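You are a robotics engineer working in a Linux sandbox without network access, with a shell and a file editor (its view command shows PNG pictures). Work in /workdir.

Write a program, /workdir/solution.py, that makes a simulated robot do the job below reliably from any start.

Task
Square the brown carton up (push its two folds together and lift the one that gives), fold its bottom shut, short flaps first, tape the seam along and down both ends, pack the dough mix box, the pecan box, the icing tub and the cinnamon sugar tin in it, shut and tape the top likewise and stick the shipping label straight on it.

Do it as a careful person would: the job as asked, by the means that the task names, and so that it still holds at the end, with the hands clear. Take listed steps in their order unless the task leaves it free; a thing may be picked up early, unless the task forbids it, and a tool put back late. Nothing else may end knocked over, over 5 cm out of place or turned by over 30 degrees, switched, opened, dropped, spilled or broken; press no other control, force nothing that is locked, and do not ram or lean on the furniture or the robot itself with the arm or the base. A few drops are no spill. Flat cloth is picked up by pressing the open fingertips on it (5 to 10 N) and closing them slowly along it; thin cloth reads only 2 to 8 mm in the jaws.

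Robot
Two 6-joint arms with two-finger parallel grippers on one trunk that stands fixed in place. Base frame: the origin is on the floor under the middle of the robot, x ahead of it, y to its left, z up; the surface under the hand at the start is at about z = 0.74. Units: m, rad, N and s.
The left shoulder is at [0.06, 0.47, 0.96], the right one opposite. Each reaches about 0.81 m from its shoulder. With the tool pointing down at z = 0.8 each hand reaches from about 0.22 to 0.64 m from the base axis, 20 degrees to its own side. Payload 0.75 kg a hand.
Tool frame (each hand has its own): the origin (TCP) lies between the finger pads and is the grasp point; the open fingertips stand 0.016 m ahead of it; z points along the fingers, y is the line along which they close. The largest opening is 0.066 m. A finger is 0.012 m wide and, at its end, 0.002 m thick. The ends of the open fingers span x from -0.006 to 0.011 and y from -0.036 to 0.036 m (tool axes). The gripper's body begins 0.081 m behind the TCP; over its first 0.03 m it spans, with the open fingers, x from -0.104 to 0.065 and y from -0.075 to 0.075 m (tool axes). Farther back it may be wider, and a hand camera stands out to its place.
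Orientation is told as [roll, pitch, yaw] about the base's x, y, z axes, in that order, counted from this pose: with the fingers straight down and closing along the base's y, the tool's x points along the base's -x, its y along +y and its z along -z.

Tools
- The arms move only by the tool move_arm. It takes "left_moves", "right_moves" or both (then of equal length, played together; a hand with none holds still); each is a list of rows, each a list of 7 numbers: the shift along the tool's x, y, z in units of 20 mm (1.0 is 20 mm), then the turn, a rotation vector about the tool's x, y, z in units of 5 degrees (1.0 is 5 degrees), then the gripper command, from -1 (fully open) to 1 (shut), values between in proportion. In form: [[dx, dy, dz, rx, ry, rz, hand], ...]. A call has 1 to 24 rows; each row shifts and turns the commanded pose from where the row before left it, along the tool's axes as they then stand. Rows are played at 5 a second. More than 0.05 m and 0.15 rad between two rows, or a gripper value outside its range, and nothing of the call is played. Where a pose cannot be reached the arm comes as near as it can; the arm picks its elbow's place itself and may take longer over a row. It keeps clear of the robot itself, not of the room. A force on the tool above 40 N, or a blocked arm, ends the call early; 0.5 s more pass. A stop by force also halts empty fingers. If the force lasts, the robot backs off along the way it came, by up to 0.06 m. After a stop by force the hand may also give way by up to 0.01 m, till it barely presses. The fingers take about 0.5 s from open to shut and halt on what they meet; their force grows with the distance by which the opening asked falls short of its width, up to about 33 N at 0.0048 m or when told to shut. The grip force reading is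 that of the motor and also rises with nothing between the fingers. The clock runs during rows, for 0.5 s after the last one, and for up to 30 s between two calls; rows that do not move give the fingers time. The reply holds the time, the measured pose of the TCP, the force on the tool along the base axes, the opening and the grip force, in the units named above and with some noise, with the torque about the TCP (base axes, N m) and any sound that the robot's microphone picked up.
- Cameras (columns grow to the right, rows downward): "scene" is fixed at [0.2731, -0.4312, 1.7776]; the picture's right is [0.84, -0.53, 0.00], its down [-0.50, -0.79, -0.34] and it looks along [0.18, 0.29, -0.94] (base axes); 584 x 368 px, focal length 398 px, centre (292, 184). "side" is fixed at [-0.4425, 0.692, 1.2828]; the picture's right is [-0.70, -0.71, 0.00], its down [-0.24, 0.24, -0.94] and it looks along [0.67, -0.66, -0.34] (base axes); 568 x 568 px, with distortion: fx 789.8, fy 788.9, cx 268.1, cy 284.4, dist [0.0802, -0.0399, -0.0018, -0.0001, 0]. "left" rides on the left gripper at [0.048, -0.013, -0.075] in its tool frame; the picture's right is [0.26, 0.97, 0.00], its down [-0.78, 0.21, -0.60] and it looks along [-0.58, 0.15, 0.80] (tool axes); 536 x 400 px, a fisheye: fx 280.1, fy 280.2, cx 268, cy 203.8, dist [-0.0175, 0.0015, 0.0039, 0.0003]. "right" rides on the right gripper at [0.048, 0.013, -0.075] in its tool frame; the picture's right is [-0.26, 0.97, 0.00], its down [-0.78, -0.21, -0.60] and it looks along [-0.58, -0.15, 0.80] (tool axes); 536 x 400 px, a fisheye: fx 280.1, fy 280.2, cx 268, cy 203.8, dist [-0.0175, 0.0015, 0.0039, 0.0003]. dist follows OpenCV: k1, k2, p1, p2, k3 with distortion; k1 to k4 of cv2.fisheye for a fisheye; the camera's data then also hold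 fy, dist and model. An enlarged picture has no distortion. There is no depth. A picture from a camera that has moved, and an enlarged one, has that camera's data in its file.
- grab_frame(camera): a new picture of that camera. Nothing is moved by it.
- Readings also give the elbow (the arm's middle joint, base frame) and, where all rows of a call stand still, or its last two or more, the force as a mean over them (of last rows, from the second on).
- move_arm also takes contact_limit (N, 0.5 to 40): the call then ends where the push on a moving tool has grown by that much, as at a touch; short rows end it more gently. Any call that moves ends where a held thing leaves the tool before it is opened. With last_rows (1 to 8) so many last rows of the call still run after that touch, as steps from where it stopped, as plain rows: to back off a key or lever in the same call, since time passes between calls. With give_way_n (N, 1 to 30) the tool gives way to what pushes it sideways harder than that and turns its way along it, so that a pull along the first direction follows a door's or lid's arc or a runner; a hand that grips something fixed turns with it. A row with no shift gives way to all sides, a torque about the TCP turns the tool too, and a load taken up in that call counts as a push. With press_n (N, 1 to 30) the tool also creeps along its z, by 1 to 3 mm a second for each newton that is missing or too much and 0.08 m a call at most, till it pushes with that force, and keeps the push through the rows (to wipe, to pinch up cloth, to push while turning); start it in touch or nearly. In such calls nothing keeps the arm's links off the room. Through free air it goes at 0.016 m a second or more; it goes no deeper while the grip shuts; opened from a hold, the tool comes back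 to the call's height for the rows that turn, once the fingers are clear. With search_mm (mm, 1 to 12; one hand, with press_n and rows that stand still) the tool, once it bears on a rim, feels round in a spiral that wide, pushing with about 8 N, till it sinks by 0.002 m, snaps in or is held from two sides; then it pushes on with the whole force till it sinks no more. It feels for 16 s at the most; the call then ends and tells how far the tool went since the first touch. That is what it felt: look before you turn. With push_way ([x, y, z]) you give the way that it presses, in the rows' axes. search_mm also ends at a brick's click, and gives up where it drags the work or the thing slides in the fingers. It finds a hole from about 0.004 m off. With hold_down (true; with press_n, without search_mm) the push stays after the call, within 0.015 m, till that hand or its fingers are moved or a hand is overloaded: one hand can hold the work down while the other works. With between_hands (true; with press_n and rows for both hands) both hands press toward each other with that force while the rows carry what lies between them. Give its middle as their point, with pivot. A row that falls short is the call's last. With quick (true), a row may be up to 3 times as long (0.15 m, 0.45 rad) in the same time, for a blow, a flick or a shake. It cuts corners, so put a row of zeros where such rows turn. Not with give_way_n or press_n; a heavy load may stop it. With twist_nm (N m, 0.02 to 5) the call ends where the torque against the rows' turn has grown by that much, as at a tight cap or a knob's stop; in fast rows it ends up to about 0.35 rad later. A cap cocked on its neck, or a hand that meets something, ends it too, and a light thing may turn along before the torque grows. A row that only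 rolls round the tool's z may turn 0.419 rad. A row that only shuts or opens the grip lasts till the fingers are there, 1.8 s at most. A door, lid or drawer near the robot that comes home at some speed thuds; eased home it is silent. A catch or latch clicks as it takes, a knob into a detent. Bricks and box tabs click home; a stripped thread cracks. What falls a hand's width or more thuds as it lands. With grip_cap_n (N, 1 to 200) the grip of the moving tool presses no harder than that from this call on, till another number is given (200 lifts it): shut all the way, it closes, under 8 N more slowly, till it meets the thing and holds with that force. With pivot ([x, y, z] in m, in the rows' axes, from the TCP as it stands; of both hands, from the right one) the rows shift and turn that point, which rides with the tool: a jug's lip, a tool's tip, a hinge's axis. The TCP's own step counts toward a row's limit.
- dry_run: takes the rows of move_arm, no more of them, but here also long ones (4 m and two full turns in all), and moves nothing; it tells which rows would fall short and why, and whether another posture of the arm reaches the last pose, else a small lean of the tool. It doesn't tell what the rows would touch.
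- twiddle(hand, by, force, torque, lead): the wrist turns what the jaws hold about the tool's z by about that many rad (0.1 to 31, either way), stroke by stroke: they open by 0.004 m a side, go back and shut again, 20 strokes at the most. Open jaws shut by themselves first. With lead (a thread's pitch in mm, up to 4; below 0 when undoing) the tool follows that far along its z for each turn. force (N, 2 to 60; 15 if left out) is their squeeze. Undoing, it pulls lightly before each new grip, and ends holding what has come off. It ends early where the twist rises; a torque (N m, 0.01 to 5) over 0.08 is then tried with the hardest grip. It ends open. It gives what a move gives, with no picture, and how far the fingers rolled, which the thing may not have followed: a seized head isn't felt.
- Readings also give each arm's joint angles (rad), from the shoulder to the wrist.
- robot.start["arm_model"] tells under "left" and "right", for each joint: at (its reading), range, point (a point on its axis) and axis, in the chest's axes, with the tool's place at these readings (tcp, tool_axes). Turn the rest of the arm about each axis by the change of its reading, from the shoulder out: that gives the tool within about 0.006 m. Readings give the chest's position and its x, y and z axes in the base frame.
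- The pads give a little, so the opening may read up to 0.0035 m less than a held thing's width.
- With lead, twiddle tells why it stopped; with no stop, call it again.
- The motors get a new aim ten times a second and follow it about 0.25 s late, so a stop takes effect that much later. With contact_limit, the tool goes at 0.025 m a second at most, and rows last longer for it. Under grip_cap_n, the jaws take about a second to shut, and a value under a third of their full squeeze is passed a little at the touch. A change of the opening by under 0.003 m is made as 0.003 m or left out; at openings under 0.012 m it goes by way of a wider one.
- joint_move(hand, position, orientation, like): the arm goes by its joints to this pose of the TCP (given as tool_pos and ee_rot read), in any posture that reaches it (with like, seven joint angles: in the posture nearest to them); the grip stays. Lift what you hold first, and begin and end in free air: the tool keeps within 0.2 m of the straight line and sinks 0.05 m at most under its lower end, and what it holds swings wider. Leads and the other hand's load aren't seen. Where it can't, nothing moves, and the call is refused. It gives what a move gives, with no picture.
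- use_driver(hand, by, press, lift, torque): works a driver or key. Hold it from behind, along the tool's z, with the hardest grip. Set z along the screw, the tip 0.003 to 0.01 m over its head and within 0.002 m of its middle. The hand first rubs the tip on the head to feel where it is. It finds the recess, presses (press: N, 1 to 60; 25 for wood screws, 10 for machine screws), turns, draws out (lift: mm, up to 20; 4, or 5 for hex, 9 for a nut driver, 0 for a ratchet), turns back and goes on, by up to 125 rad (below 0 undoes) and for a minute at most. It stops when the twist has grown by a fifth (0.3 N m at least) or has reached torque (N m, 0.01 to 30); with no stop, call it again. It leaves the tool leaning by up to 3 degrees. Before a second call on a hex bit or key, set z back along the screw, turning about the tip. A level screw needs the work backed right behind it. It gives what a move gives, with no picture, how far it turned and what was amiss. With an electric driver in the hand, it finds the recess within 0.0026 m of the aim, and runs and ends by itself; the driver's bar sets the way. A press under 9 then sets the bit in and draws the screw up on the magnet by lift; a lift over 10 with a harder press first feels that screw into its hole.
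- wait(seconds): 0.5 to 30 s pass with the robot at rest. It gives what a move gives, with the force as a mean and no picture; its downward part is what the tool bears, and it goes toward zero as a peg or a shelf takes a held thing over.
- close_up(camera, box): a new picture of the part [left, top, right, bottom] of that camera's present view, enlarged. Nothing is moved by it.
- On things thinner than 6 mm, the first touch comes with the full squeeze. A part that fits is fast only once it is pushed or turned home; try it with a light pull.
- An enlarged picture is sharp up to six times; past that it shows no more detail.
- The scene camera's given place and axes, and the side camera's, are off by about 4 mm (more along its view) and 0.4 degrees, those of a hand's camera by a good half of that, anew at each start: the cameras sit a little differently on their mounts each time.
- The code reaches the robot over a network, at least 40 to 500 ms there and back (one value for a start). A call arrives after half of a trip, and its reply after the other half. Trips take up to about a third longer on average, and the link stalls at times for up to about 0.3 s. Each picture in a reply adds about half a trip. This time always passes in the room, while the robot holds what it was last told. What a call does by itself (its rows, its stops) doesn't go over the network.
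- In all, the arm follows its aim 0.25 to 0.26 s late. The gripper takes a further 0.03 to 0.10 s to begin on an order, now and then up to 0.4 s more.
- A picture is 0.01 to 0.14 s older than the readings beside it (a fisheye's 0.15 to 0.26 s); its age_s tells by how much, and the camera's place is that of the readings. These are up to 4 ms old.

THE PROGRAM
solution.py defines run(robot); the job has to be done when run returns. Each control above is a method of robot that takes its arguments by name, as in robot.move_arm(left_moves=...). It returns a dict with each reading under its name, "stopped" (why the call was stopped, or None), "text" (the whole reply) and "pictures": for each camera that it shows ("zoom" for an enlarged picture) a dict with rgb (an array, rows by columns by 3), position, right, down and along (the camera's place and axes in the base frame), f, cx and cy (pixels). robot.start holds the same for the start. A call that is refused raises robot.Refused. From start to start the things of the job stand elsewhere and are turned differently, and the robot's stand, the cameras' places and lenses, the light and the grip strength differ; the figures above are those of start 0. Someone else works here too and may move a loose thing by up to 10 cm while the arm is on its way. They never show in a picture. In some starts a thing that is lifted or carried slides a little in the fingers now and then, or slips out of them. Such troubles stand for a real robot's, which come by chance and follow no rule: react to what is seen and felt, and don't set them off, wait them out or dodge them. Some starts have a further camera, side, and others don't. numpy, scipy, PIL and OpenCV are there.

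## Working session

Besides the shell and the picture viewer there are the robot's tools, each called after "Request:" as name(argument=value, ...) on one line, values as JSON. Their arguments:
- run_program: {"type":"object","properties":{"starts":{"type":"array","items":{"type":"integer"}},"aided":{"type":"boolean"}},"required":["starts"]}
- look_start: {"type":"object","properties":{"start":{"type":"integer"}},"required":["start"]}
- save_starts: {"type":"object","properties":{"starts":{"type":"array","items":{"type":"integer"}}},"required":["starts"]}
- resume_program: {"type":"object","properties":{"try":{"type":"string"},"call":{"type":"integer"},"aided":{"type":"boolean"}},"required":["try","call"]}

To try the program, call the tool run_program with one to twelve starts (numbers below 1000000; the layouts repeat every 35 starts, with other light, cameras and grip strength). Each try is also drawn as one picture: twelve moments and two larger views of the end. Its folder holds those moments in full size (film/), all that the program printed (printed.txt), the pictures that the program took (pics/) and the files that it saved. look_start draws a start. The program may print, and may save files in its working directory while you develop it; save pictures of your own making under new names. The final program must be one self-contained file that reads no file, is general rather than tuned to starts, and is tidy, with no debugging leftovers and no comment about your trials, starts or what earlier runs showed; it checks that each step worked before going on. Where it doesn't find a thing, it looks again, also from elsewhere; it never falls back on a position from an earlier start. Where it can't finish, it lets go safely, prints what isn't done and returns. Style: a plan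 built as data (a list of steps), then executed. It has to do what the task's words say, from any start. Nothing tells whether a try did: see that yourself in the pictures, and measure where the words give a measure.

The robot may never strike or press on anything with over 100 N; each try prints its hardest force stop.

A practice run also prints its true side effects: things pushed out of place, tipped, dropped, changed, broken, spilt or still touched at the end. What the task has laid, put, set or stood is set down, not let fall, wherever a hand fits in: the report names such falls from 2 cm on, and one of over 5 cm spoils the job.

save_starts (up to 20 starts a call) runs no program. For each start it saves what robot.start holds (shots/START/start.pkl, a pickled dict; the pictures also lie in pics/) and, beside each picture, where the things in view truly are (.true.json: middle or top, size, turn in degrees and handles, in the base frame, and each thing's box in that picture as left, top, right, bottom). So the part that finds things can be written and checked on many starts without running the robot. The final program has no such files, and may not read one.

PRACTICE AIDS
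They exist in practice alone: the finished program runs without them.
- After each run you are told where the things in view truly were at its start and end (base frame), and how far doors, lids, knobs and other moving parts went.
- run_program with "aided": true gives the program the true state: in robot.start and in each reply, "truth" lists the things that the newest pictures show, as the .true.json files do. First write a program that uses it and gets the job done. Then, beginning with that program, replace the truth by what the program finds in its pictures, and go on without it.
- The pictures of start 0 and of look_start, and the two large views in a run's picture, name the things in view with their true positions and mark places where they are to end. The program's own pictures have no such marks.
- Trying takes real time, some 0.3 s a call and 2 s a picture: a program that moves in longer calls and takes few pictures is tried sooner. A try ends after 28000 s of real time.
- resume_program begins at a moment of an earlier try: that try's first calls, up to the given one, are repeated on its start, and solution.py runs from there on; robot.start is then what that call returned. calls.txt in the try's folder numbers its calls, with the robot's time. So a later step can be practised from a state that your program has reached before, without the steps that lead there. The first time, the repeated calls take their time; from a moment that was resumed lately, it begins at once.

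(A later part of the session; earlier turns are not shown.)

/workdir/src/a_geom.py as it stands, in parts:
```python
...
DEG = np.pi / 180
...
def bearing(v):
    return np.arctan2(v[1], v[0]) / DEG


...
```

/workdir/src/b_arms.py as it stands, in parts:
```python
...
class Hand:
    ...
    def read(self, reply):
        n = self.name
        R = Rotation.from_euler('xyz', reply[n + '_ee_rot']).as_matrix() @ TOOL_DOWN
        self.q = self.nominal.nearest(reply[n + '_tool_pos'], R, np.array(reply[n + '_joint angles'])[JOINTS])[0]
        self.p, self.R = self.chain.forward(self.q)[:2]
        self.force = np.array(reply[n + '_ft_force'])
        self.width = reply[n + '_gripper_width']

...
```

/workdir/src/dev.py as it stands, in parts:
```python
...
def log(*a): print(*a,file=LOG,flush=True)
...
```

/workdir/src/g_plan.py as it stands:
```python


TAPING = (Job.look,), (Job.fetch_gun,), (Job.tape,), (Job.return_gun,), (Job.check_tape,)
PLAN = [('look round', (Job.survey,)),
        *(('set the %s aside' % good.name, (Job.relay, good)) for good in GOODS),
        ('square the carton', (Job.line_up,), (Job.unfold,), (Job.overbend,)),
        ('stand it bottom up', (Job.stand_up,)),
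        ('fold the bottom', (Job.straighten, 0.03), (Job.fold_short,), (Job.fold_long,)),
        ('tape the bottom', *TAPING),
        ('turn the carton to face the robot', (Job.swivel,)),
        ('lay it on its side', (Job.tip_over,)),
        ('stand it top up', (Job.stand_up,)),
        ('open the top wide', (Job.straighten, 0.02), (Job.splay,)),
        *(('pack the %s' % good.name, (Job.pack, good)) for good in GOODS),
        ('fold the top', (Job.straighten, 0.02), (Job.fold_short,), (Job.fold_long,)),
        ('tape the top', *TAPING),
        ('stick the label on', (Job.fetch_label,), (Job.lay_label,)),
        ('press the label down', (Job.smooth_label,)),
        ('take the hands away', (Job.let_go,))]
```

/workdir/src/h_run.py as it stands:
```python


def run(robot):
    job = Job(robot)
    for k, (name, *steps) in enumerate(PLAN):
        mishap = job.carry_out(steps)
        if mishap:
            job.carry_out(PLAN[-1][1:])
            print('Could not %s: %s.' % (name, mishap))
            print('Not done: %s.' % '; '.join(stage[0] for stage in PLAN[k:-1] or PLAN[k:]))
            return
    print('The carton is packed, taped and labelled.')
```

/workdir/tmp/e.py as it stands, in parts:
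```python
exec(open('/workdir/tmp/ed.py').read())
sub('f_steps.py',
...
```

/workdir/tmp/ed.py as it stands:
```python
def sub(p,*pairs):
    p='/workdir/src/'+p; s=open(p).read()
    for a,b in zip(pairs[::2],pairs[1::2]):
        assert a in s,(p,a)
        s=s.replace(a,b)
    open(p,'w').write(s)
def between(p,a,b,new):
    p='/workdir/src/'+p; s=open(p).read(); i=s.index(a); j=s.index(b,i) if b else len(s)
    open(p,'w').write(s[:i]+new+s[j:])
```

```bash
cd /workdir; S='[30,27,0,10,5,19]' W=900 WHY=1 SOL=sol_off.py timeout 550 python3 tmp/off.py "$(cat tmp/tp.txt | sed 's/n=len(OUT);/OUT.append(str(np.round(np.array(d)*(1000,1000,1)))); n=len(OUT);/')" | cut -c1-900; cat src/c_room.py
```

```text
30 [-1. -2. -3.] 4,-15,-70)1.9 [14.  8.  6.] -12,-15,-70)1.8 [  3. -12.   1.] -4,-15,-70)1.9 [14. -7.  4.] -4,-15,-70)1.9 [26. -3.  2.] 4,-15,-62)1.9 [21.  3.  5.] 4,-15,-62)1.3 [10. 11. -2.] 4,-15,-62)1.9 [ 14. -12.   8.] gun (0,0,15)2.0 
    (4, -22, -62) fl0 room 0.35@1 q5 38@6 jump 0.45 gap -3@12 ['dough mix box'] q[  5  37  43  30  79 -50] 
    (4, -15, -62) fl0 room 0.35@1 q5 40@7 jump 0.45 gap -3@12 ['dough mix box'] q[  5  37  43  30  79 -50] 
    (-4, -22, -62) fl0 room 0.73@12 q5 38@6 jump 0.45 gap -3@12 ['dough mix box'] q[ 90  28 103 -75  76  59] 
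    (-4, -15, -62) fl0 room 0.73@12 q5 40@7 jump 0.45 gap -3@12 ['dough mix box'] q[ 90  28 103 -75  76  59] UNF the right hand has no free way within its reach |7 tape:1915 press:1857 go:1214 2s
27 [18. -6. -3.] 4,-15,-70)1.9 [ 3. 13.  5.] 4,-15,-70)1.9 [-10.  -9.  -0.] 4,-15,-70)1.9 [28. -3. -2.] 4,-15,-70)1.9 [24. 12. -0.] 4,-15,-62)1.6 [ 4.  8. -1.] 4,-15,-62)1.2 [22. -1.  4.] gun (14,0,15)1.8 
    (4, -22, -62) fl0 room 0.63@12 q5 41@6 jump 0.46 gap -5@12 ['dough mix box'] q[ 91  34  92 -71  81  56] 
    (4, -15, -62) fl0 room 0.63@12 q5 42@6 jump 0.45 gap -5@12 ['dough mix box'] q[ 91  34  92 -71  81  56] 
    (-4, -22, -62) fl0 room 0.63@12 q5 41@6 jump 0.45 gap -5@12 ['dough mix box'] q[ 91  34  92 -71  81  56] 
    (-4, -15, -62) fl0 room 0.63@12 q5 42@6 jump 0.45 gap -5@12 ['dough mix box'] q[ 91  34  92 -71  81  56] UNF the right hand has no free way within its reach |7 tape:1915 press:1857 go:1214 2s
0 [15. -7. -4.] 4,-15,-70)2.0 [-9.  9.  7.] 4,-15,-70)1.9 [14.  7.  3.] 4,-15,-70)2.0 [27.  9. -4.] 4,-15,-62)1.9 [ 24. -14.   5.] gun (0,0,15)2.0 
    (4, -22, -62) fl0 room 0.66@11 q5 41@6 jump 0.51 gap -16@12 ['dough mix box'] q[ 98  29  92 -67  88  52] 
    (4, -15, -62) fl0 room 0.66@11 q5 41@6 jump 0.48 gap -16@12 ['dough mix box'] q[ 98  29  92 -67  88  52] 
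    (-4, -22, -62) fl0 room 0.66@11 q5 41@5 jump 0.48 gap -16@12 ['dough mix box'] q[ 98  29  92 -67  88  52] 
    (-4, -15, -62) fl0 room 0.66@11 q5 41@6 jump 0.48 gap -16@12 ['dough mix box'] q[ 98  29  92 -67  88  52] UNF the right hand has no free way within its reach |23 tape:1915 press:1857 go:1214 1s
10 [28. -9.  6.] 4,-15,-70)2.0 [-4.  0. -2.] 4,-15,-70)2.0 [18. 10.  1.] 4,-15,-70)2.0 [28. 10.  0.] 4,-15,-70)2.0 [13.  8.  6.] gun (0,0,15)2.0 
    (4, -22, -62) fl0 room 0.63@12 q5 42@5 jump 0.50 gap -5@12 ['dough mix box'] q[ 98  34  93 -68  85  57] 
    (4, -15, -62) fl0 room 0.63@12 q5 42@6 jump 0.48 gap -5@12 ['dough mix box'] q[ 98  34  93 -68  85  57] 
    (-4, -22, -62) fl0 room 0.63@12 q5 41@5 jump 0.48 gap -5@12 ['dough mix box'] q[ 98  34  93 -68  85  57] 
    (-4, -15, -62) fl0 room 0.63@12 q5 42@6 jump 0.48 gap -5@12 ['dough mix box'] q[ 98  34  93 -68  85  57] UNF the right hand has no free way within its reach |23 tape:1915 press:1857 go:1214 1s
5 [22.  9.  2.] 4,-15,-70)1.9 [  1. -13.   1.] 4,-15,-70)1.9 [  6. -14.  -3.] 4,-15,-70)1.9 [30.  5. -1.] 4,-15,-70)1.9 [ 7. 14.  7.] gun (0,0,15)2.0 
    (4, -22, -62) fl0 room 0.63@12 q5 42@5 jump 0.50 gap -2@12 ['dough mix box'] q[ 98  34  93 -69  84  57] 
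    (4, -15, -62) fl0 room 0.63@12 q5 42@6 jump 0.48 gap -2@12 ['dough mix box'] q[ 98  34  93 -69  84  57] 
    (-4, -22, -62) fl0 room 0.63@12 q5 41@5 jump 0.48 gap -2@12 ['dough mix box'] q[ 98  34  93 -69  84  57] 
    (-4, -15, -62) fl0 room 0.63@12 q5 42@6 jump 0.48 gap -2@12 ['dough mix box'] q[ 98  34  93 -69  84  57] UNF the right hand has no free way within its reach |23 tape:1915 press:1857 go:1214 1s
19 [ 7. 13. -1.] 4,-15,-70)1.9 [-8. -6.  5.] 4,-15,-70)1.9 [21.  1. -0.] 4,-15,-70)1.9 [27. 13.  1.] -4,-15,-70)1.9 [6. 3. 5.] gun (0,0,15)2.0 
    (4, -22, -62) fl0 room 0.63@12 q5 42@6 jump 0.47 gap -14@12 ['dough mix box'] q[ 93  34  92 -70  82  56] 
    (4, -15, -62) fl0 room 0.63@12 q5 42@6 jump 0.46 gap -14@12 ['dough mix box'] q[ 93  34  92 -70  82  56] 
    (-4, -22, -62) fl0 room 0.63@12 q5 41@5 jump 0.46 gap -14@12 ['dough mix box'] q[ 93  34  92 -70  82  56] 
    (-4, -15, -62) fl0 room 0.63@12 q5 42@6 jump 0.46 gap -14@12 ['dough mix box'] q[ 93  34  92 -70  82  56] UNF the right hand has no free way within its reach |23 tape:1915 press:1857 go:1214 1s


TABLE = 0.74
FINGER_BALLS = np.array([(0, 1, 15, 1), (9, 1, 15, 1), (-1, 4, 2, 4), (9, 4, 2, 4), (-4, 7, -12, 7), (9, 7, -12, 7),
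                         (-8, 10, -28, 10), (10, 10, -28, 10), (-11, 13, -45, 13), (11, 13, -45, 13),
                         (-11, 13, -66, 13), (11, 13, -66, 13)]) / 1000
BODY_BALLS = np.array([(x, y, -90, 14) for x in (-17, 17) for y in (-62, -37, -12, 12, 37, 62)]
                      + [(52, 17, -82, 17), (-90, 0, -118, 28), (-55, 0, -120, 22)]
                      + [(0, 0, z, 38) for z in (-130, -165, -200)]) / 1000
CUBE = np.array(list(itertools.product((-1, 1), repeat=3)))
DRUM = np.array([heading(angle) + end * UP for angle in range(0, 360, 20) for end in (-1, 1)])
BRACKET, BODY = 6 + 13, 6 + len(BODY_BALLS)


class Block:
    """A piece of the room: a box, or a drum that stands in that box."""

    def __init__(self, centre, size, R=np.eye(3), drum=False):
        self.centre, self.half, self.R, self.drum = np.array(centre, float), np.array(size, float) / 2, R, drum

    def moved(self, foot, facing):
        return Block(foot + turn(UP, facing) @ self.centre, 2 * self.half, turn(UP, facing) @ self.R, self.drum)

    def corners(self):
        return self.centre + ((DRUM if self.drum else CUBE) * self.half) @ self.R.T

    def distance(self, points):
        d = (points - self.centre) @ self.R
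        if self.drum:
            d[..., 0], d[..., 1] = np.hypot(d[..., 0], d[..., 1]), 0
        d = np.abs(d) - self.half
        return np.linalg.norm(np.maximum(d, 0), axis=-1) + np.minimum(d.max(-1), 0)


def balls(hand, q, width):
    """Centres and radii of balls that fill the forearm, the hand's body, the fingers and the load, in this order."""
    p, R, wrist, elbow = hand.chain.forward(q)
    own = np.vstack([BODY_BALLS * vec(1, -hand.side, 1, 1), FINGER_BALLS, FINGER_BALLS * vec(1, -1, 1, 1), hand.load])
    spread = np.repeat((0, 0.5, -0.5, 0), (len(BODY_BALLS), len(FINGER_BALLS), len(FINGER_BALLS), len(hand.load)))
    places = own[:, :3] + np.multiply.outer(np.multiply.outer(width, spread), (0, 1, 0))
    along = np.linspace(0.15, 1, 6)[:, None]
    centres = np.concatenate([wrist[..., None, :] + along * (elbow - wrist)[..., None, :],
                              p[..., None, :] + places @ np.swapaxes(R, -1, -2)], -2)
    return centres, np.concatenate([np.full(6, 0.04), own[:, 3]])


def route(free, start, goal, low, high, detour):
    """Postures that lead from start to goal by free straight legs, found by growing two trees."""
    chance = np.random.default_rng(detour)
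    trees = [[start]], [[goal]]
    found = [start, goal] if not detour and free(start, goal) else None
    for k in range(1500):
        if found:
            break
        mine, others = trees[k % 2], trees[1 - k % 2]
        aim = np.clip(start + (goal - start) * chance.random() + chance.normal(0, 0.25 + k / 600, 6), low, high)
        base = min(mine, key=lambda way: np.abs(way[-1] - aim).sum())
        aim = base[-1] + (aim - base[-1]) * chance.uniform(0.3, 1)
        if abs(aim[4]) > 0.15 and free(base[-1], aim):
            mine.append(base + [aim])
            meet = min(others, key=lambda way: np.abs(way[-1] - aim).sum())
            if free(aim, meet[-1]):
                found = (mine[-1] + meet[::-1])[::1 - 2 * (k % 2)]
    if not found:
        return None
    way, k = [], 0
    while k < len(found) - 1:
        k = next(j for j in range(len(found) - 1, k, -1) if j == k + 1 or not detour and free(found[k], found[j]))
        way.append(found[k])
    return way


class Way:
    """Poses of one hand that it can go through, with the choice that gave them, their joint angles and openings."""

    def __init__(self, hand, option, poses, q, widths, merit):
        self.hand, self.option, self.poses, self.q, self.widths, self.merit = hand, option, poses, q, widths, merit


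class Mover(Arms):
    """Arms that know the room: they pick ways that they can follow, and travel around things."""

    def __init__(self, robot):
        super().__init__(robot)
        self.room = {'table': [Block((0.7, 0, TABLE - 0.1), (1.1, 3, 0.2))],
                     'stand': [Block((-0.13, 0, 0.73), (0.6, 1.5, 0.2))],
                     'mast': [Block((-0.2, 0, 1.3), (0.11, 0.11, 1), drum=True)]}
        self.refused = []

    def other(self, hand):
        return self.left if hand is self.right else self.right

    def gaps(self, hand, q, width, touch=(), ignore=()):
        """The least gap to the room; the fingers and the load may meet what is to be touched."""
        centres, radii = balls(hand, q, width)
        base = Block(hand.chain.shoulder - 0.05 * UP, (0.16, 0.16, 0.24))
        bracket = np.linalg.norm(centres[..., :6, :] - centres[..., BRACKET:BRACKET + 1, :], axis=-1).min(-1)
        gaps = [(base.distance(centres[..., 6:, :]) - radii[6:]).min(-1), 2 * (bracket - 0.066)]
        for name, blocks in self.room.items():
            n = BODY if name in touch else None
            gaps += [(b.distance(centres[..., :n, :]) - radii[:n]).min(-1) for b in blocks if name not in ignore]
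        return np.min(gaps, axis=0)

    def ways(self, hand, make, options, touch=(), ignore=(), width=0.0, gap=0.02):
        """The ways that the hand can follow, best first. Each option is a cost followed by arguments for make."""
        if not options:
            return []
        paths = [make(*option[1:]) for option in options]
        p, R = (np.array([[getattr(pose, k) for pose in path] for path in paths]) for k in 'pR')
        widths = np.maximum(width, 0.033 * (1 - np.array([[pose.grip for pose in path] for path in paths])))
        found = []
        for flipped in (False, True):
            q, room = hand.chain.inverse(p.reshape(-1, 3), R.reshape(-1, 3, 3), flipped)
            q, room = q.reshape(len(paths), -1, 6), room.reshape(len(paths), -1)
            ease = np.minimum(room - 0.07, np.abs(q[..., 4]) - 0.2).min(1) / 0.2
            smooth = np.abs(np.diff(q, axis=1)).max((1, 2), initial=0) < 1.0
            for k in np.flatnonzero((ease > 0) & smooth):
                clear = self.gaps(hand, q[k], widths[k], touch, ignore).min() / gap
                cost = options[k][0] + 0.02 * np.abs(q[k, 0] - hand.q).max() + 0.3 * flipped
                cost += sum(np.abs(q[k, 0] - posture).max() < 0.2 for posture in self.refused)
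                if clear > 0:
                    merit = min(ease[k], 1) + min(clear, 1) - cost
                    found.append(Way(hand, options[k][1:], paths[k], q[k], widths[k], merit))
        return sorted(found, key=lambda way: -way.merit)

    def choose(self, hand, make, options, **rules):
        found = self.ways(hand, make, options, **rules)
        if not found:
            raise Unfinished('the %s hand has no free way within its reach' % hand.name)
        return found[0]

    def pair(self, lefts, rights):
        """The best two ways that the hands can go side by side."""
        def merit(ways):
            (a, ra), (b, rb) = (balls(way.hand, way.q, way.widths) for way in ways)
            apart = (np.linalg.norm(a[:, :, None] - b[:, None], axis=-1) - ra[:, None] - rb).min()
            return ways[0].merit + ways[1].merit + min(apart / 0.015, 2) if apart > 0 else -np.inf

        best = max(itertools.product(lefts[:8], rights[:8]), key=merit, default=None)
        if best is None or merit(best) == -np.inf:
            raise Unfinished('the hands have no free way side by side')
        return best

    def legs(self, hand, goal, ignore, detour):
        """Postures that lead to a goal, clear of the room and of the other arm."""
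        other = self.other(hand)
        there, sizes = balls(other, other.q, other.width)

        def gaps(q):
            centres, radii = balls(hand, q, hand.width)
            apart = np.linalg.norm(centres[..., None, :] - there, axis=-1) - radii[:, None] - sizes
            return np.minimum(self.gaps(hand, q, hand.width, ignore=ignore), apart.min((-1, -2)) - 0.01)

        ends = np.array([hand.q, goal])
        at_ends = gaps(ends) - 0.004

        def free(a, b):
            q = np.linspace(a, b, 3 + int(np.abs(b - a) @ vec(20, 20, 15, 8, 8, 6)))
            needed = (at_ends + 0.04 * np.abs(q[:, None] - ends)[..., :3].max(-1)).min(-1)
            return np.all(gaps(q) > np.minimum(needed, 0.035))

        way = route(free, hand.q, goal, hand.chain.low + 0.1, hand.chain.high - 0.1, detour)
        if way is None:
            raise Unfinished('the %s arm finds no free route' % hand.name)
        strides = (1 + detour) * vec(0.6, 0.6, 0.6, 0.3, 0.3, 0.2)
        stops = [q for a, b in zip([hand.q] + way, way) for q in np.linspace(a, b, 2 + int(np.abs(b - a) @ strides))[1:]]
        return [q for q in stops[:-1] if abs(q[4]) > 0.12] + stops[-1:]

    def travel(self, hand, goal, ignore=()):
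        """Go to a posture by the joints; where the robot refuses a leg, take another route."""
        for detour in range(5):
            if all(self.jump(hand, q) for q in self.legs(hand, goal, ignore, detour)):
                return
        self.refused.append(goal)
        raise Unfinished('the %s arm refuses every route' % hand.name)

    def enter(self, *ways):
        """Take up the first pose of each way."""
        for way in ways:
            if way.poses[0].grip != way.hand.goal.grip:
                self.grip(way.hand, way.poses[0].grip)
            self.travel(way.hand, way.q[0])
```

```bash
cd /workdir; cat > tmp/final.sh <<'E'
#!/bin/bash
# builds the final solution.py (no dev code)
cd /workdir
cat src/[a-d]_*.py src/e*.py src/f*.py src/g_plan.py src/h_run.py | grep -vE '^\s*(if .*: |for .*: )?(see|note|tell|log|keep|failed)\(' | grep -v 'self.shots = shots' > solution.py
python3 -m py_compile solution.py && python3 - <<'P'
import ast,builtins,re
src=open('/workdir/solution.py').read(); t=ast.parse(src)
defined=set(dir(builtins))
for n in ast.walk(t):
    if isinstance(n,(ast.FunctionDef,ast.ClassDef)): defined.add(n.name)
    elif isinstance(n,ast.Name) and isinstance(n.ctx,ast.Store): defined.add(n.id)
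    elif isinstance(n,ast.arg): defined.add(n.arg)
    elif isinstance(n,ast.alias): defined.add((n.asname or n.name).split('.')[0])
    elif isinstance(n,ast.ExceptHandler) and n.name: defined.add(n.name)
used={n.id for n in ast.walk(t) if isinstance(n,ast.Name) and isinstance(n.ctx,ast.Load)}
attrs={n.attr for n in ast.walk(t) if isinstance(n,ast.Attribute) and isinstance(n.ctx,ast.Load)}
print('undefined',used-defined)
print('unused',sorted({n.name for n in ast.walk(t) if isinstance(n,(ast.FunctionDef,ast.ClassDef))}-used-attrs), sorted({n.id for n in ast.walk(t) if isinstance(n,ast.Name) and isinstance(n.ctx,ast.Store)}-used))
print('unread attrs',sorted({n.attr for n in ast.walk(t) if isinstance(n,ast.Attribute) and isinstance(n.ctx,ast.Store)}-attrs))
print('imports unused',[a.asname or a.name for n in ast.walk(t) if isinstance(n,(ast.Import,ast.ImportFrom)) for a in n.names if (a.asname or a.name).split('.')[0] not in used])
print(len(src.split('\n')),'lines; longest',max(map(len,src.split('\n'))))
P
E
chmod +x tmp/final.sh; tmp/final.sh; cat src/a_geom.py src/b_arms.py
```

```text
undefined set()
unused ['bearing', 'run'] ['RADIUS', '_']
unread attrs ['force']
imports unused []
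2053 lines; longest 146
import contextlib
import copy
import itertools

import numpy as np
import cv2
from scipy.spatial.transform import Rotation
from scipy.spatial.distance import cdist

DEG = np.pi / 180
UP = np.array([0.0, 0.0, 1.0])
JOINTS = [0, 1, 3, 4, 5, 6]
TOOL_DOWN = np.diag([-1.0, 1.0, -1.0])


def vec(*a):
    return np.array(a, float)


def unit(v):
    v = np.asarray(v, float)
    return v / np.linalg.norm(v)


def turn(axis, degrees):
    return Rotation.from_rotvec(unit(axis) * degrees * DEG).as_matrix()


def rotvec(R):
    return Rotation.from_matrix(R).as_rotvec()


def rotmat(v):
    return Rotation.from_rotvec(v).as_matrix()


def frame(z, y=None, x=None):
    """Tool axes with the fingers along z, and y (or x) as near the given direction as may be."""
    z = unit(z)
    if y is not None:
        y = unit(y - z * np.dot(y, z))
        x = np.cross(y, z)
    else:
        x = unit(x - z * np.dot(x, z))
        y = np.cross(z, x)
    return np.column_stack([x, y, z])


def heading(degrees):
    return vec(np.cos(degrees * DEG), np.sin(degrees * DEG), 0)


def bearing(v):
    return np.arctan2(v[1], v[0]) / DEG


def leaning(toward, degrees):
    """The direction of fingers that point down while the wrist leans toward a side."""
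    return -UP * np.cos(degrees * DEG) - toward * np.sin(degrees * DEG)


def choices(*axes):
    """All combinations of values, each led by its cost; an axis lists its values in the order of preference."""
    return [(0.06 * sum(picks), *(axis[k] for axis, k in zip(axes, picks)))
            for picks in itertools.product(*(range(len(axis)) for axis in axes))]


class Chain:
    """Closed-form kinematics of one arm, with its sizes taken from the robot's arm model."""

    def __init__(self, model, chest):
        at, limits = np.array(model['at'])[JOINTS], np.array(model['range'])[JOINTS]
        points, axes = np.array(model['point'])[JOINTS] + chest, np.array(model['axis'])[JOINTS]
        self.shoulder, elbow, wrist = points[1], points[2], points[4]
        self.upper = np.linalg.norm(elbow - self.shoulder)
        self.fore = np.linalg.norm(wrist - elbow)
        self.palm = np.linalg.norm(np.array(model['tcp']) + chest - wrist)
        self.crook = np.arccos((elbow - self.shoulder)[2] / self.upper) * np.sign(
            np.dot(elbow - self.shoulder, np.cross(axes[1], UP))) - at[1]
        self.sign = np.sign(vec(axes[0][2], 1, 1, np.dot(axes[3], wrist - elbow), 1,
                                np.dot(axes[5], model['tool_axes'][2])))
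        self.low, self.high = limits.T
        self.offset = np.zeros(6)

    def shifted(self, offset):
        """The same arm with joints that truly stand so far from their readings."""
        chain = copy.copy(self)
        chain.offset = offset
        return chain

    def forward(self, q):
        """Tool position and axes, wrist and elbow for (an array of) joint angles."""
        a = (q + self.offset) * self.sign

        def link(pitch):
            return np.stack([np.cos(a[..., 0]) * np.sin(pitch), np.sin(a[..., 0]) * np.sin(pitch), np.cos(pitch)], -1)

        elbow = self.shoulder + self.upper * link(a[..., 1] + self.crook)
        wrist = elbow + self.fore * link(a[..., 1] + a[..., 2])
        R = (Rotation.from_euler('ZY', np.stack([a[..., 0], a[..., 1] + a[..., 2]], -1))
             * Rotation.from_euler('ZYZ', a[..., 3:])).as_matrix()
        return wrist + self.palm * R[..., 2], R, wrist, elbow

    def inverse(self, p, R, flipped=False):
        """Joint angles for (arrays of) poses, and the room they leave to the ends of the reach and the joints."""
        p, R = np.asarray(p, float), np.asarray(R, float)
        w = p - self.palm * R[..., 2] - self.shoulder
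        out, span = np.hypot(w[..., 0], w[..., 1]), np.linalg.norm(w, axis=-1)
        knee = np.arccos(np.clip((span ** 2 - self.upper ** 2 - self.fore ** 2) / (2 * self.upper * self.fore), -1, 1))
        lean = np.arctan2(out, w[..., 2]) - np.arctan2(self.fore * np.sin(knee), self.upper + self.fore * np.cos(knee))
        head = np.arctan2(w[..., 1], w[..., 0])
        M = np.swapaxes(Rotation.from_euler('ZY', np.stack([head, lean + knee], -1)).as_matrix(), -1, -2) @ R
        s = -1.0 if flipped else 1.0
        q = self.sign * np.stack([head, lean - self.crook, knee + self.crook,
                                  np.arctan2(s * M[..., 1, 2], s * M[..., 0, 2]),
                                  s * np.arccos(np.clip(M[..., 2, 2], -1, 1)),
                                  np.arctan2(s * M[..., 2, 1], -s * M[..., 2, 0])], -1) - self.offset
        room = np.minimum(q - self.low, self.high - q).min(-1)
        return q, np.minimum(room, 15 * (self.upper + self.fore - span))

    def torques(self, q, force, point):
        """The joint torques that exert a force at a point given in the tool's frame."""
        p, R, _, _ = self.forward(q + 1e-5 * np.eye(7, 6, -1))
        work = (p + R @ point) @ force
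        return (work[1:] - work[0]) / 1e-5

    def nearest(self, p, R, near):
        """The joint angles for one pose that lie nearest to given ones."""
        return min((self.inverse(p, R, f) for f in (False, True)), key=lambda s: np.abs(s[0] - near).sum())


class View:
    """A picture with its camera."""

    def __init__(self, pic):
        self.rgb = np.asarray(pic['rgb'], np.uint8) if 'rgb' in pic else None
        self.p = np.array(pic['position'], float)
        u, _, vt = np.linalg.svd(np.column_stack([pic['right'], pic['down'], pic['along']]))
        self.R = u @ vt
        self.f = vec(pic['f'], pic.get('fy', pic['f']))
        self.c = vec(pic['cx'], pic['cy'])
        self.fish = pic.get('model') == 'fisheye'
        self.k = np.array(pic.get('dist', [0] * 5), float)

    def placed(self, p, R):
        view = copy.copy(self)
        view.p, view.R = p, R
        return view

    def bend(self, a):
        k = self.k
        return a * (1 + k[0] * a ** 2 + k[1] * a ** 4 + k[2] * a ** 6 + k[3] * a ** 8)

    def project(self, P):
        c = (np.asarray(P, float) - self.p) @ self.R
        if self.fish:
            r = np.hypot(c[..., 0], c[..., 1]) + 1e-12
            xy = c[..., :2] * (self.bend(np.minimum(np.arctan2(r, c[..., 2]), 1.7)) / r)[..., None]
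        else:
            xy = c[..., :2] / np.maximum(c[..., 2:], 1e-6)
            r2 = (xy ** 2).sum(-1, keepdims=True)
            xy = xy * (1 + self.k[0] * r2 + self.k[1] * r2 ** 2)
        return xy * self.f + self.c - 0.5

    def ray(self, uv):
        xy = (np.asarray(uv, float) + 0.5 - self.c) / self.f
        r = np.linalg.norm(xy, axis=-1, keepdims=True) + 1e-12
        a = r.copy()
        if self.fish:
            for _ in range(5):
                a = a * r / self.bend(a)
            c = np.concatenate([xy / r * np.sin(a), np.cos(a)], -1)
        else:
            for _ in range(5):
                a = r / (1 + self.k[0] * a ** 2 + self.k[1] * a ** 4)
            c = np.concatenate([xy / r * a, np.ones_like(a)], -1)
        return (c / np.linalg.norm(c, axis=-1, keepdims=True)) @ self.R.T

    def on_level(self, uv, z):
        d = self.ray(uv)
        return self.p + d * ((z - self.p[2]) / d[..., 2:])
class Unfinished(Exception):
    """A step could not be completed."""


OPEN, SHUT = -1.0, 1.0
NO_PUSH, NO_LOAD = np.zeros(3), np.zeros((0, 4))
TIP = vec(0.004, 0, 0.016)
STIFFNESS = vec(68, 900, 900, 100, 400, 40)
MOST_GIVE, MOST_TWIST = 0.068, 0.114
STICTION = vec(2, 0, 7, 4, 4.5, 2.5) / 1000, vec(0, 27, 0, 0, 0, 0) / 1000
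SAG = vec(0, 4, 7, 0, 0, 0) / 1000, vec(0, 30, 0, 0, 0, 0) / 1000


def jaw(width):
    """The gripper command for an opening."""
    return float(np.clip(1 - 2 * width / 0.066, -1, 1))


class Pose:
    """A wanted place and axes of a tool, with its grip (None: as it is) and the force it is to exert."""

    def __init__(self, p, R, grip=None, push=NO_PUSH):
        self.p, self.R, self.grip, self.push = np.array(p, float), np.array(R, float), grip, np.array(push, float)

    def but(self, shift=0.0, **changes):
        return Pose(**{**vars(self), 'p': self.p + shift, **changes})

    def toward(self, other, part):
        return Pose(self.p + (other.p - self.p) * part, self.R @ rotmat(rotvec(self.R.T @ other.R) * part),
                    self.grip if other.grip is None else other.grip, self.push + (other.push - self.push) * part)


def holding(point, R, grip=None, push=NO_PUSH, offset=TIP):
    """The pose that brings the fingertips, or another point given in the tool's frame, to a point of the room."""
    return Pose(point - R @ offset, R, grip, push)


class Hand:
    """One arm: its readings, the pose it is meant to have, and the command that makes up for its soft joints."""

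    def __init__(self, name, start):
        self.name, self.side = name, 1 if name == 'left' else -1
        self.carry()
        self.nominal = self.chain = Chain(start['arm_model'][name], np.array(start['chest position']))
        self.read(start)
        self.goal, self.goal_q = Pose(self.p, self.R, OPEN), self.q
        self.aim_p, self.aim_R = self.p, TOOL_DOWN
        self.way, self.trim = np.zeros(6), np.zeros(6)

    def carry(self, load=NO_LOAD, weight=0, point=(0, 0, 0)):
        """Tell what is held: balls that fill it, its weight and the point that does its work, in the tool's frame."""
        self.load, self.weight, self.point = load, weight, vec(*point)

    def working(self):
        return self.p + self.R @ self.point

    def lag(self):
        """How far the working point is behind its wanted place."""
        return self.goal.p + self.goal.R @ self.point - self.working()

    def read(self, reply):
        n = self.name
        R = Rotation.from_euler('xyz', reply[n + '_ee_rot']).as_matrix() @ TOOL_DOWN
        self.q = self.nominal.nearest(reply[n + '_tool_pos'], R, np.array(reply[n + '_joint angles'])[JOINTS])[0]
        self.p, self.R = self.chain.forward(self.q)[:2]
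        self.force = np.array(reply[n + '_ft_force'])
        self.width = reply[n + '_gripper_width']

    def halted(self):
        self.aim_p, self.aim_R = self.nominal.forward(self.q)[:2]
        self.goal, self.goal_q = Pose(self.p, self.R, self.goal.grip), self.q

    def most(self, point, force):
        """How many times a force can be exerted at a point, before the soft first joint has to be sent too far beyond it."""
        arm = (point - self.chain.shoulder) * (1, 1, 0)
        return STIFFNESS[0] * min(MOST_TWIST, MOST_GIVE / np.linalg.norm(arm)) / max(1e-3, abs(np.cross(arm, force)[2]))

    def command(self, pose, q):
        """The joint angles to ask for, so that the arm comes to rest in a pose."""
        change = q - self.goal_q
        self.way = np.clip(self.way + change / 0.002, -1, 1)
        self.trim = self.trim * np.exp(-np.abs(change).max() / 0.5)
        self.goal, self.goal_q = pose, q
        strain = self.chain.torques(q, pose.push * min(1, self.most(pose.p, pose.push)), self.point)
        if self.weight:
            strain += self.chain.torques(q, self.weight * UP, self.load[:, :3].mean(0))
        strain /= STIFFNESS
        out = np.linalg.norm((pose.p - 0.15 * pose.R[:, 2] - self.chain.shoulder)[:2])
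        return q + (STICTION[0] + STICTION[1] * out) * self.way - SAG[0] - SAG[1] * out + self.trim + strain

    def row(self, pose):
        """The row of move_arm that leads on to a pose."""
        p, R, _, _ = self.nominal.forward(self.command(pose, self.chain.nearest(pose.p, pose.R, self.goal_q)[0]))
        shift, twist = self.aim_R.T @ (p - self.aim_p), rotvec(self.aim_R.T @ R)
        part = 1 / max(1, np.linalg.norm(shift) / 0.049, np.linalg.norm(twist) / 0.148)
        self.aim_p, self.aim_R = self.aim_p + self.aim_R @ shift * part, self.aim_R @ rotmat(twist * part)
        return [float(v) for v in (*shift * part / 0.02, *twist * part / (5 * DEG), pose.grip)]

    def correct(self):
        """Take the present lag of the joints into the next commands."""
        lag = self.goal_q - self.q
        self.way = np.where(np.abs(lag) > 0.002, np.sign(lag), self.way)
        self.trim = np.clip(self.trim + lag, -0.06, 0.06)


class Arms:
    """Moves the hands through poses given in the base frame."""

    def __init__(self, robot):
        self.robot = robot
        self.left, self.right = self.hands = Hand('left', robot.start), Hand('right', robot.start)
        self.reply, self.heard = robot.start, ''

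    def take(self, reply):
        self.reply = reply
        self.heard += ' '.join(line for line in reply['text'].split('\n') if line.startswith('heard'))
        for hand in self.hands:
            hand.read(reply)
        return reply['stopped'] or ('out of reach' if 'out of reach' in reply['text'] else None)

    def play(self, paths, **options):
        """Play equally long lists of poses, one pose a row. Returns why it was stopped, if it was."""
        for first in range(0, len(next(iter(paths.values()))), 24):
            rows = {hand.name + '_moves': [hand.row(pose) for pose in path[first:first + 24]]
                    for hand, path in paths.items()}
            stopped = self.take(self.robot.move_arm(**rows, **options))
            if stopped:
                for hand in self.hands:
                    hand.halted()
                return stopped
        return None

    def jump(self, hand, q):
        """Go to a posture by the joints. Tells whether the robot found a way."""
        before = copy.copy(hand)
        q = hand.command(Pose(*hand.chain.forward(q)[:2], hand.goal.grip), q)
        hand.aim_p, hand.aim_R, _, _ = hand.nominal.forward(q)
        angles = Rotation.from_matrix(hand.aim_R @ TOOL_DOWN.T).as_euler('xyz')
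        try:
            stopped = self.take(self.robot.joint_move(hand=hand.name, position=hand.aim_p.tolist(),
                                                      orientation=angles.tolist(), like=np.insert(q, 2, 0).tolist()))
        except self.robot.Refused:
            vars(hand).update(vars(before))
            return False
        if stopped:
            for each in self.hands:
                each.halted()
            raise Unfinished('the %s arm was stopped on its way: %s' % (hand.name, stopped))
        return True

    def move(self, left=None, right=None, step=0.03, spin=6.0, **options):
        """Go through waypoints on straight lines; both hands pass theirs together."""
        ways = {h: (w if isinstance(w, list) else [w]) for h, w in zip(self.hands, (left, right)) if w is not None}
        paths = {h: [h.goal] for h in ways}
        for k in range(max(len(w) for w in ways.values())):
            legs = {h: (paths[h][-1], w[min(k, len(w) - 1)]) for h, w in ways.items()}
            n = int(np.ceil(max(max(1, np.linalg.norm(b.p - a.p) / step, np.linalg.norm(b.push - a.push) / 4,
                                    np.linalg.norm(rotvec(a.R.T @ b.R)) / (spin * DEG)) for a, b in legs.values())))
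            for h, (a, b) in legs.items():
                paths[h] += [a.toward(b, i / n) for i in range(1, n + 1)]
        return self.play({h: path[1:] for h, path in paths.items()}, **options)

    def go(self, hand, way, **options):
        return self.move(**{hand.name: way}, **options)

    def settle(self, *hands, within=0.002):
        """Bring hands that are in free air onto their poses."""
        for _ in range(3):
            off = [h for h in hands if np.linalg.norm(h.lag()) > within]
            if not off:
                return
            for hand in off:
                hand.correct()
            self.play({h: [h.goal] for h in off})

    def feel(self, hand, way, most):
        """Creep along a direction till the hand comes no farther. Returns how far it got, or None."""
        give = (hand.chain.torques(hand.q, way, hand.point) ** 2 / STIFFNESS).sum()
        stride, margin = np.clip(8 * give, 0.0015, 0.004), np.clip(6 * give, 0.001, 0.0028)
        first, lag = hand.goal, []
        for gone in np.arange(stride, most + stride, stride):
            if self.go(hand, first.but(way * gone)):
                return (hand.p - first.p) @ way
            lag.append(hand.lag() @ way)
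            if lag[-1] - min(lag) > margin:
                gone -= lag[-1] - min(lag)
                self.go(hand, first.but(way * gone))
                return gone
        return None

    def grip(self, hand, value, **options):
        return self.play({hand: [hand.goal.but(grip=value)] * 2}, **options)

    def wait(self, seconds):
        self.take(self.robot.wait(seconds=seconds))
```

```bash
cd /workdir; cat src/dev.py | cut -c1-240 | head -120
```

```text
np.set_printoptions(precision=4, suppress=True, linewidth=200)
LOG=open('log.txt','a'); J=None; CAM='side'
def log(*a): print(*a,file=LOG,flush=True)
def truth(r,name):
    for t in r.get('truth',[]):
        if t['name']==name: return t
def brief(T):
    o=[]
    for t in T:
        n=t['name']
        if n=='brown carton': o.append('BOX%.0f,%.0f,%.0f/y%.0f/t%s'%(*np.array(t['centre'])*1000,t['yaw'],t['tilt']))
        elif 'now' in t and (abs(t['now'])>2.5 and 'back wall' not in n and 'right wall' not in n): o.append(''.join(w[0] if w!='back' else 'K' for w in n.split()[2:]).replace('f','F',1).replace('bF','b').replace('tF','t').replace('bf','b')
        elif n in [g.name for g in GOODS] and isinstance(J.box,Carton) and t['centre'][0]>0.2: o.append('%s%.0f,%.0f,%.0f/%s'%(n[:3],*((np.array(t['centre'])-J.box.c)@J.box.R*1000),t['tilt']))
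        elif n=='shipping label' and (len(J.left.load) and not J.left.weight or abs(t['centre'][2]-0.815)>0.002): o.append('LAB%.0f,%.0f,%.0f/y%.0f/t%s'%(*np.array(t['centre'])*1000,t['yaw'],t['tilt']))
        elif n=='label feeder': o.append('FEED%.0f,%.0f/y%.0f'%(*np.array(t['centre'][:2])*1000,t['yaw']))
        elif "gun" in n and isinstance(J.box,Carton) and (t['tilt'] or len(J.right.load)): o.append('GUN%.0f,%.0f,%.0f/t%s'%(*((np.array(t['centre'])-J.box.c)@J.box.R*1000),t['tilt']))
    return ' '.join(sorted(o))
def short(o): return '('+','.join('' if isinstance(x,Hand) else short(x[-1:]) if isinstance(x,list) else short(x) if isinstance(x,tuple) else 'S%.0f,%.0f,%.0f'%(*(x.c-J.box.c)[:2]*1000,x.facing-J.box.facing) if isinstance(x,Sleeve) else '%g
def note(tag,*ways):
    log(tag,' | '.join('%s %s m%.2f'%(w.hand.name[0],short(w.option),w.merit) for w in ways))
def see(tag,cam='side',P=None,half=0.24):
    A=J.arms; T=[]
    if cam:
        if cam=='side' and not has_side(): cam='scene'
        V=VIEWS.get(cam) or VIEWS.setdefault(cam,look(cam)); P=vec(0.4,-0.17,0.92) if P is None else P
        h=half*V.f[0]/np.linalg.norm(P-V.p); c=V.project(P); H,W=V.rgb.shape[:2]; h=min(h,H/2-1); c=np.clip(c,h,vec(W,H)-h)
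        T=A.robot.close_up(camera=cam,box=[float(x) for x in (*(c-h),*(c+h))]).get('truth',[])
    else: T=A.reply.get('truth',[])
    s=f"{tag} #{CALLS[0]} "
    for h in A.hands:
        t=str(np.round((h.p-h.goal.p)*1000).astype(int))
        if h.side>0 and np.linalg.norm(h.p-PREV[0])<0.001: continue
        if h.side>0: PREV[0]=h.p
        if np.abs(h.q-PARK).max()>0.1: s+=f"|{h.name[0]} e{np.round((h.p-h.goal.p)*1000).astype(int)} F{np.round(h.force).astype(int)} w{h.width*1000:.1f} "
    b=brief(T).split(); new=[x for x in b if x not in LAST]; LAST[:]=b or LAST
    log(s,A.heard.replace('heard: ','*'),' '.join(new)); A.heard=''
FEEL=[]; PREV=[0]; VIEWS={}; CALLS=[0]; LAST=[]
TRUE={}
class Counted:
    def __init__(s,r): s.r=r; s.start=r.start; s.Refused=r.Refused
    def __getattr__(s,n):
        def f(**k):
            try: r=getattr(s.r,n)(**k)
            except s.Refused as e:
                if n=='joint_move': log('  REFUSED',str(e)[:230],np.round(np.array(k['like'])[JOINTS]/DEG).astype(int),'from',np.round((J.left if k['hand']=='left' else J.right).q/DEG).astype(int))
                raise
            CALLS[0]+=1
            TRUE.update({t['name']:dict(t,call=CALLS[0]) for t in r.get('truth',[])}); return r
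        return f
import pickle,io,zlib,base64,traceback
def freeze(o):
    class P(pickle.Pickler):
        def persistent_id(s,x):
            if isinstance(x,Counted): return 'ROBOT'
            if isinstance(x,type) and globals().get(x.__name__) is x and x is not Rotation: return x.__name__
    f=io.BytesIO(); P(f).dump(o); return zlib.compress(f.getvalue(),3)
def thaw(b,robot=None):
    class U(pickle.Unpickler):
        def persistent_load(s,n): return robot if n=='ROBOT' else globals()[n]
    return U(io.BytesIO(zlib.decompress(b))).load()
def keep(tag,views,x,*rest):
    log('  ',tag,np.round(x,3),np.round(rest,2),'|',' '.join(w for w in brief([t for t in TRUE.values() if t['call']>CALLS[0]-25]).split() if w[:3] in ('BOX','LAB') or w[:2] in ('lw','Ft','Kt','Fb','Kb') and w[2:]!='90'))
    bare=[copy.copy(v) for v in views]
    for v in bare: v.masks=None
    open('view_%04d_%s.pk'%(CALLS[0],tag),'wb').write(freeze(dict(views=bare,x=x,true={n:t for n,t in TRUE.items() if t['call']>CALLS[0]-25},box=J.box)))
def checkpoint(k):
    E=J.eyes; shots=vars(E).pop('shots',None)
    if shots: dump('cal',errors=E.cameras.errors,shots=shots); showcal(E)
    E.views=[]; E.cameras.scene.rgb=E.cameras.scene.rgb*0; r=J.arms.reply; J.arms.reply=None
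    open('state_%02d.pk'%k,'wb').write(freeze((CALLS[0],J))); J.arms.reply=r
def begin(robot,state=None):
    global J
    if state: CALLS[0],J=thaw(base64.b64decode(state),Counted(robot)); J.arms.reply=robot.start; [vars(J).setdefault(k,v) for k,v in dict(held={},taped=False,gun_place=None).items()]; vars(J.arms).setdefault('refused',[]); vars(J.eyes).setd
    else: J=Job(Counted(robot))
    return J
ATT=[4]
def failed(e):
    print(CALLS[0],e)
    tb=traceback.extract_tb(e.__traceback__)[1:]
    log('UNF #%d'%CALLS[0],str(e).replace('a move was stopped: stopped in ','')[:90],'@',' '.join('%s:%d'%(f.name,f.lineno) for f in tb)); see('failed')
def steps(first,last):
    for k in range(first,min(last+1,len(PLAN))):
        name,*actions=PLAN[k]; log('==',k,name,'#%d'%CALLS[0])
        if J.carry_out(actions): log('GAVE UP',name); ATTEMPTS>1 and J.carry_out(PLAN[-1][1:]); return
        checkpoint(k+1)
def resync(robot,calls):
    J.arms.take(robot.start); CALLS[0]=calls
    for h in J.arms.hands: h.halted()
def why(A,hand,make,options,touch=(),ignore=(),width=0.0,gap=0.02):
    out=[]
    for o in options:
        P=make(*o[1:]); w=np.maximum(width,[0.033*(1-p.grip) for p in P])
        for fl in (0,1):
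            q,room=hand.chain.inverse(np.array([p.p for p in P]),np.array([p.R for p in P]),fl)
            g=A.gaps(hand,q,w,touch,ignore); j=np.abs(np.diff(q,axis=0)).max(initial=0)
            names=[n for n in A.room if n not in ignore and A.gaps(hand,q,w,touch,[m for m in A.room if m!=n]).min()<0.003]
            sc=min((room.min()-0.07)/0.2,(np.abs(q[:,4]).min()-0.2)/0.2,g.min()/gap,(1-j)*3)
            out.append((sc,'%s fl%d room %.2f@%d q5 %.0f@%d jump %.2f gap %.0f@%d %s q%s'%(o[1:],fl,room.min(),room.argmin(),np.abs(q[:,4]).min()/DEG,np.abs(q[:,4]).argmin(),j,g.min()*1000,g.argmin(),names,np.round(q[room.argmin()]/DEG).ast
    for s in sorted(out,reverse=True)[:4]: log('   ',s[1])
_choose=Mover.choose
def choose(A,hand,make,options,**k):
    try: return _choose(A,hand,make,options,**k)
    except Unfinished: why(A,hand,make,options,**k); raise
Mover.choose=choose
def look(c): return View(J.arms.robot.grab_frame(camera=c)['pictures'][c])
def has_side():
    if 'side' not in VIEWS:
        try: VIEWS['side']=look('side')
        except J.arms.robot.Refused: VIEWS['side']=None
    return VIEWS['side'] is not None
def gun_rel(tag):
    h=J.right; see(tag,P=h.p,half=0.2); r=J.arms.robot.grab_frame(camera='right'); g=truth(r,'red tape gun')
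    if g: log('   gun',g['yaw'],g['tilt'],'in tool',np.round((np.array(g['centre'])-h.p)@h.R*1000),'slant',round(np.arccos(-h.R[2,2])/DEG),'w',h.width)
def tell(tag,cam=None,half=0.13):
    A=J.arms; h=J.right; B=J.box; P=h.p+h.R@h.point
    T=A.reply.get('truth',[])
    if cam:
        V=VIEWS.get(cam) or VIEWS.setdefault(cam,look(cam)); c=V.project(P+0.03*UP); k=half*V.f[0]/np.linalg.norm(P-V.p); H,W=V.rgb.shape[:2]; c=np.clip(c,k,vec(W,H)-k)
```

```bash
cd /workdir; grep -n "RADIUS\|bearing" src/*.py | grep -v z_try | cut -c1-150; python3 - <<'E'
exec(open('/workdir/tmp/ed.py').read())
sub('a_geom.py',"def bearing(v):\n    return np.arctan2(v[1], v[0]) / DEG\n\n\n","")
sub('b_arms.py',"        self.force = np.array(reply[n + '_ft_force'])\n","")
sub('dev.py',"F{np.round(h.force).astype(int)}","F{np.round(A.reply[h.name+'_ft_force']).astype(int)}","def log(*a)","def bearing(v): return np.arctan2(v[1],v[0])/DEG\ndef log(*a)")
E
grep -n "\.force" src/*.py | grep -v z_try | cut -c1-120; tmp/final.sh
```

```text
src/a_geom.py:53:def bearing(v):
src/d_carton.py:16:    RADIUS = 0.33
src/d_carton.py:56:    RADIUS = 0.28
src/dev.py:155:        b=bearing(out)
src/e3_eyes.py:178:        crops, views = self.watch(np.mean([prior.middle() for prior in priors], axis=0), max(prior.RADIUS for prior in priors), fre
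undefined set()
unused ['run'] ['RADIUS', '_']
unread attrs []
imports unused []
2048 lines; longest 146
```

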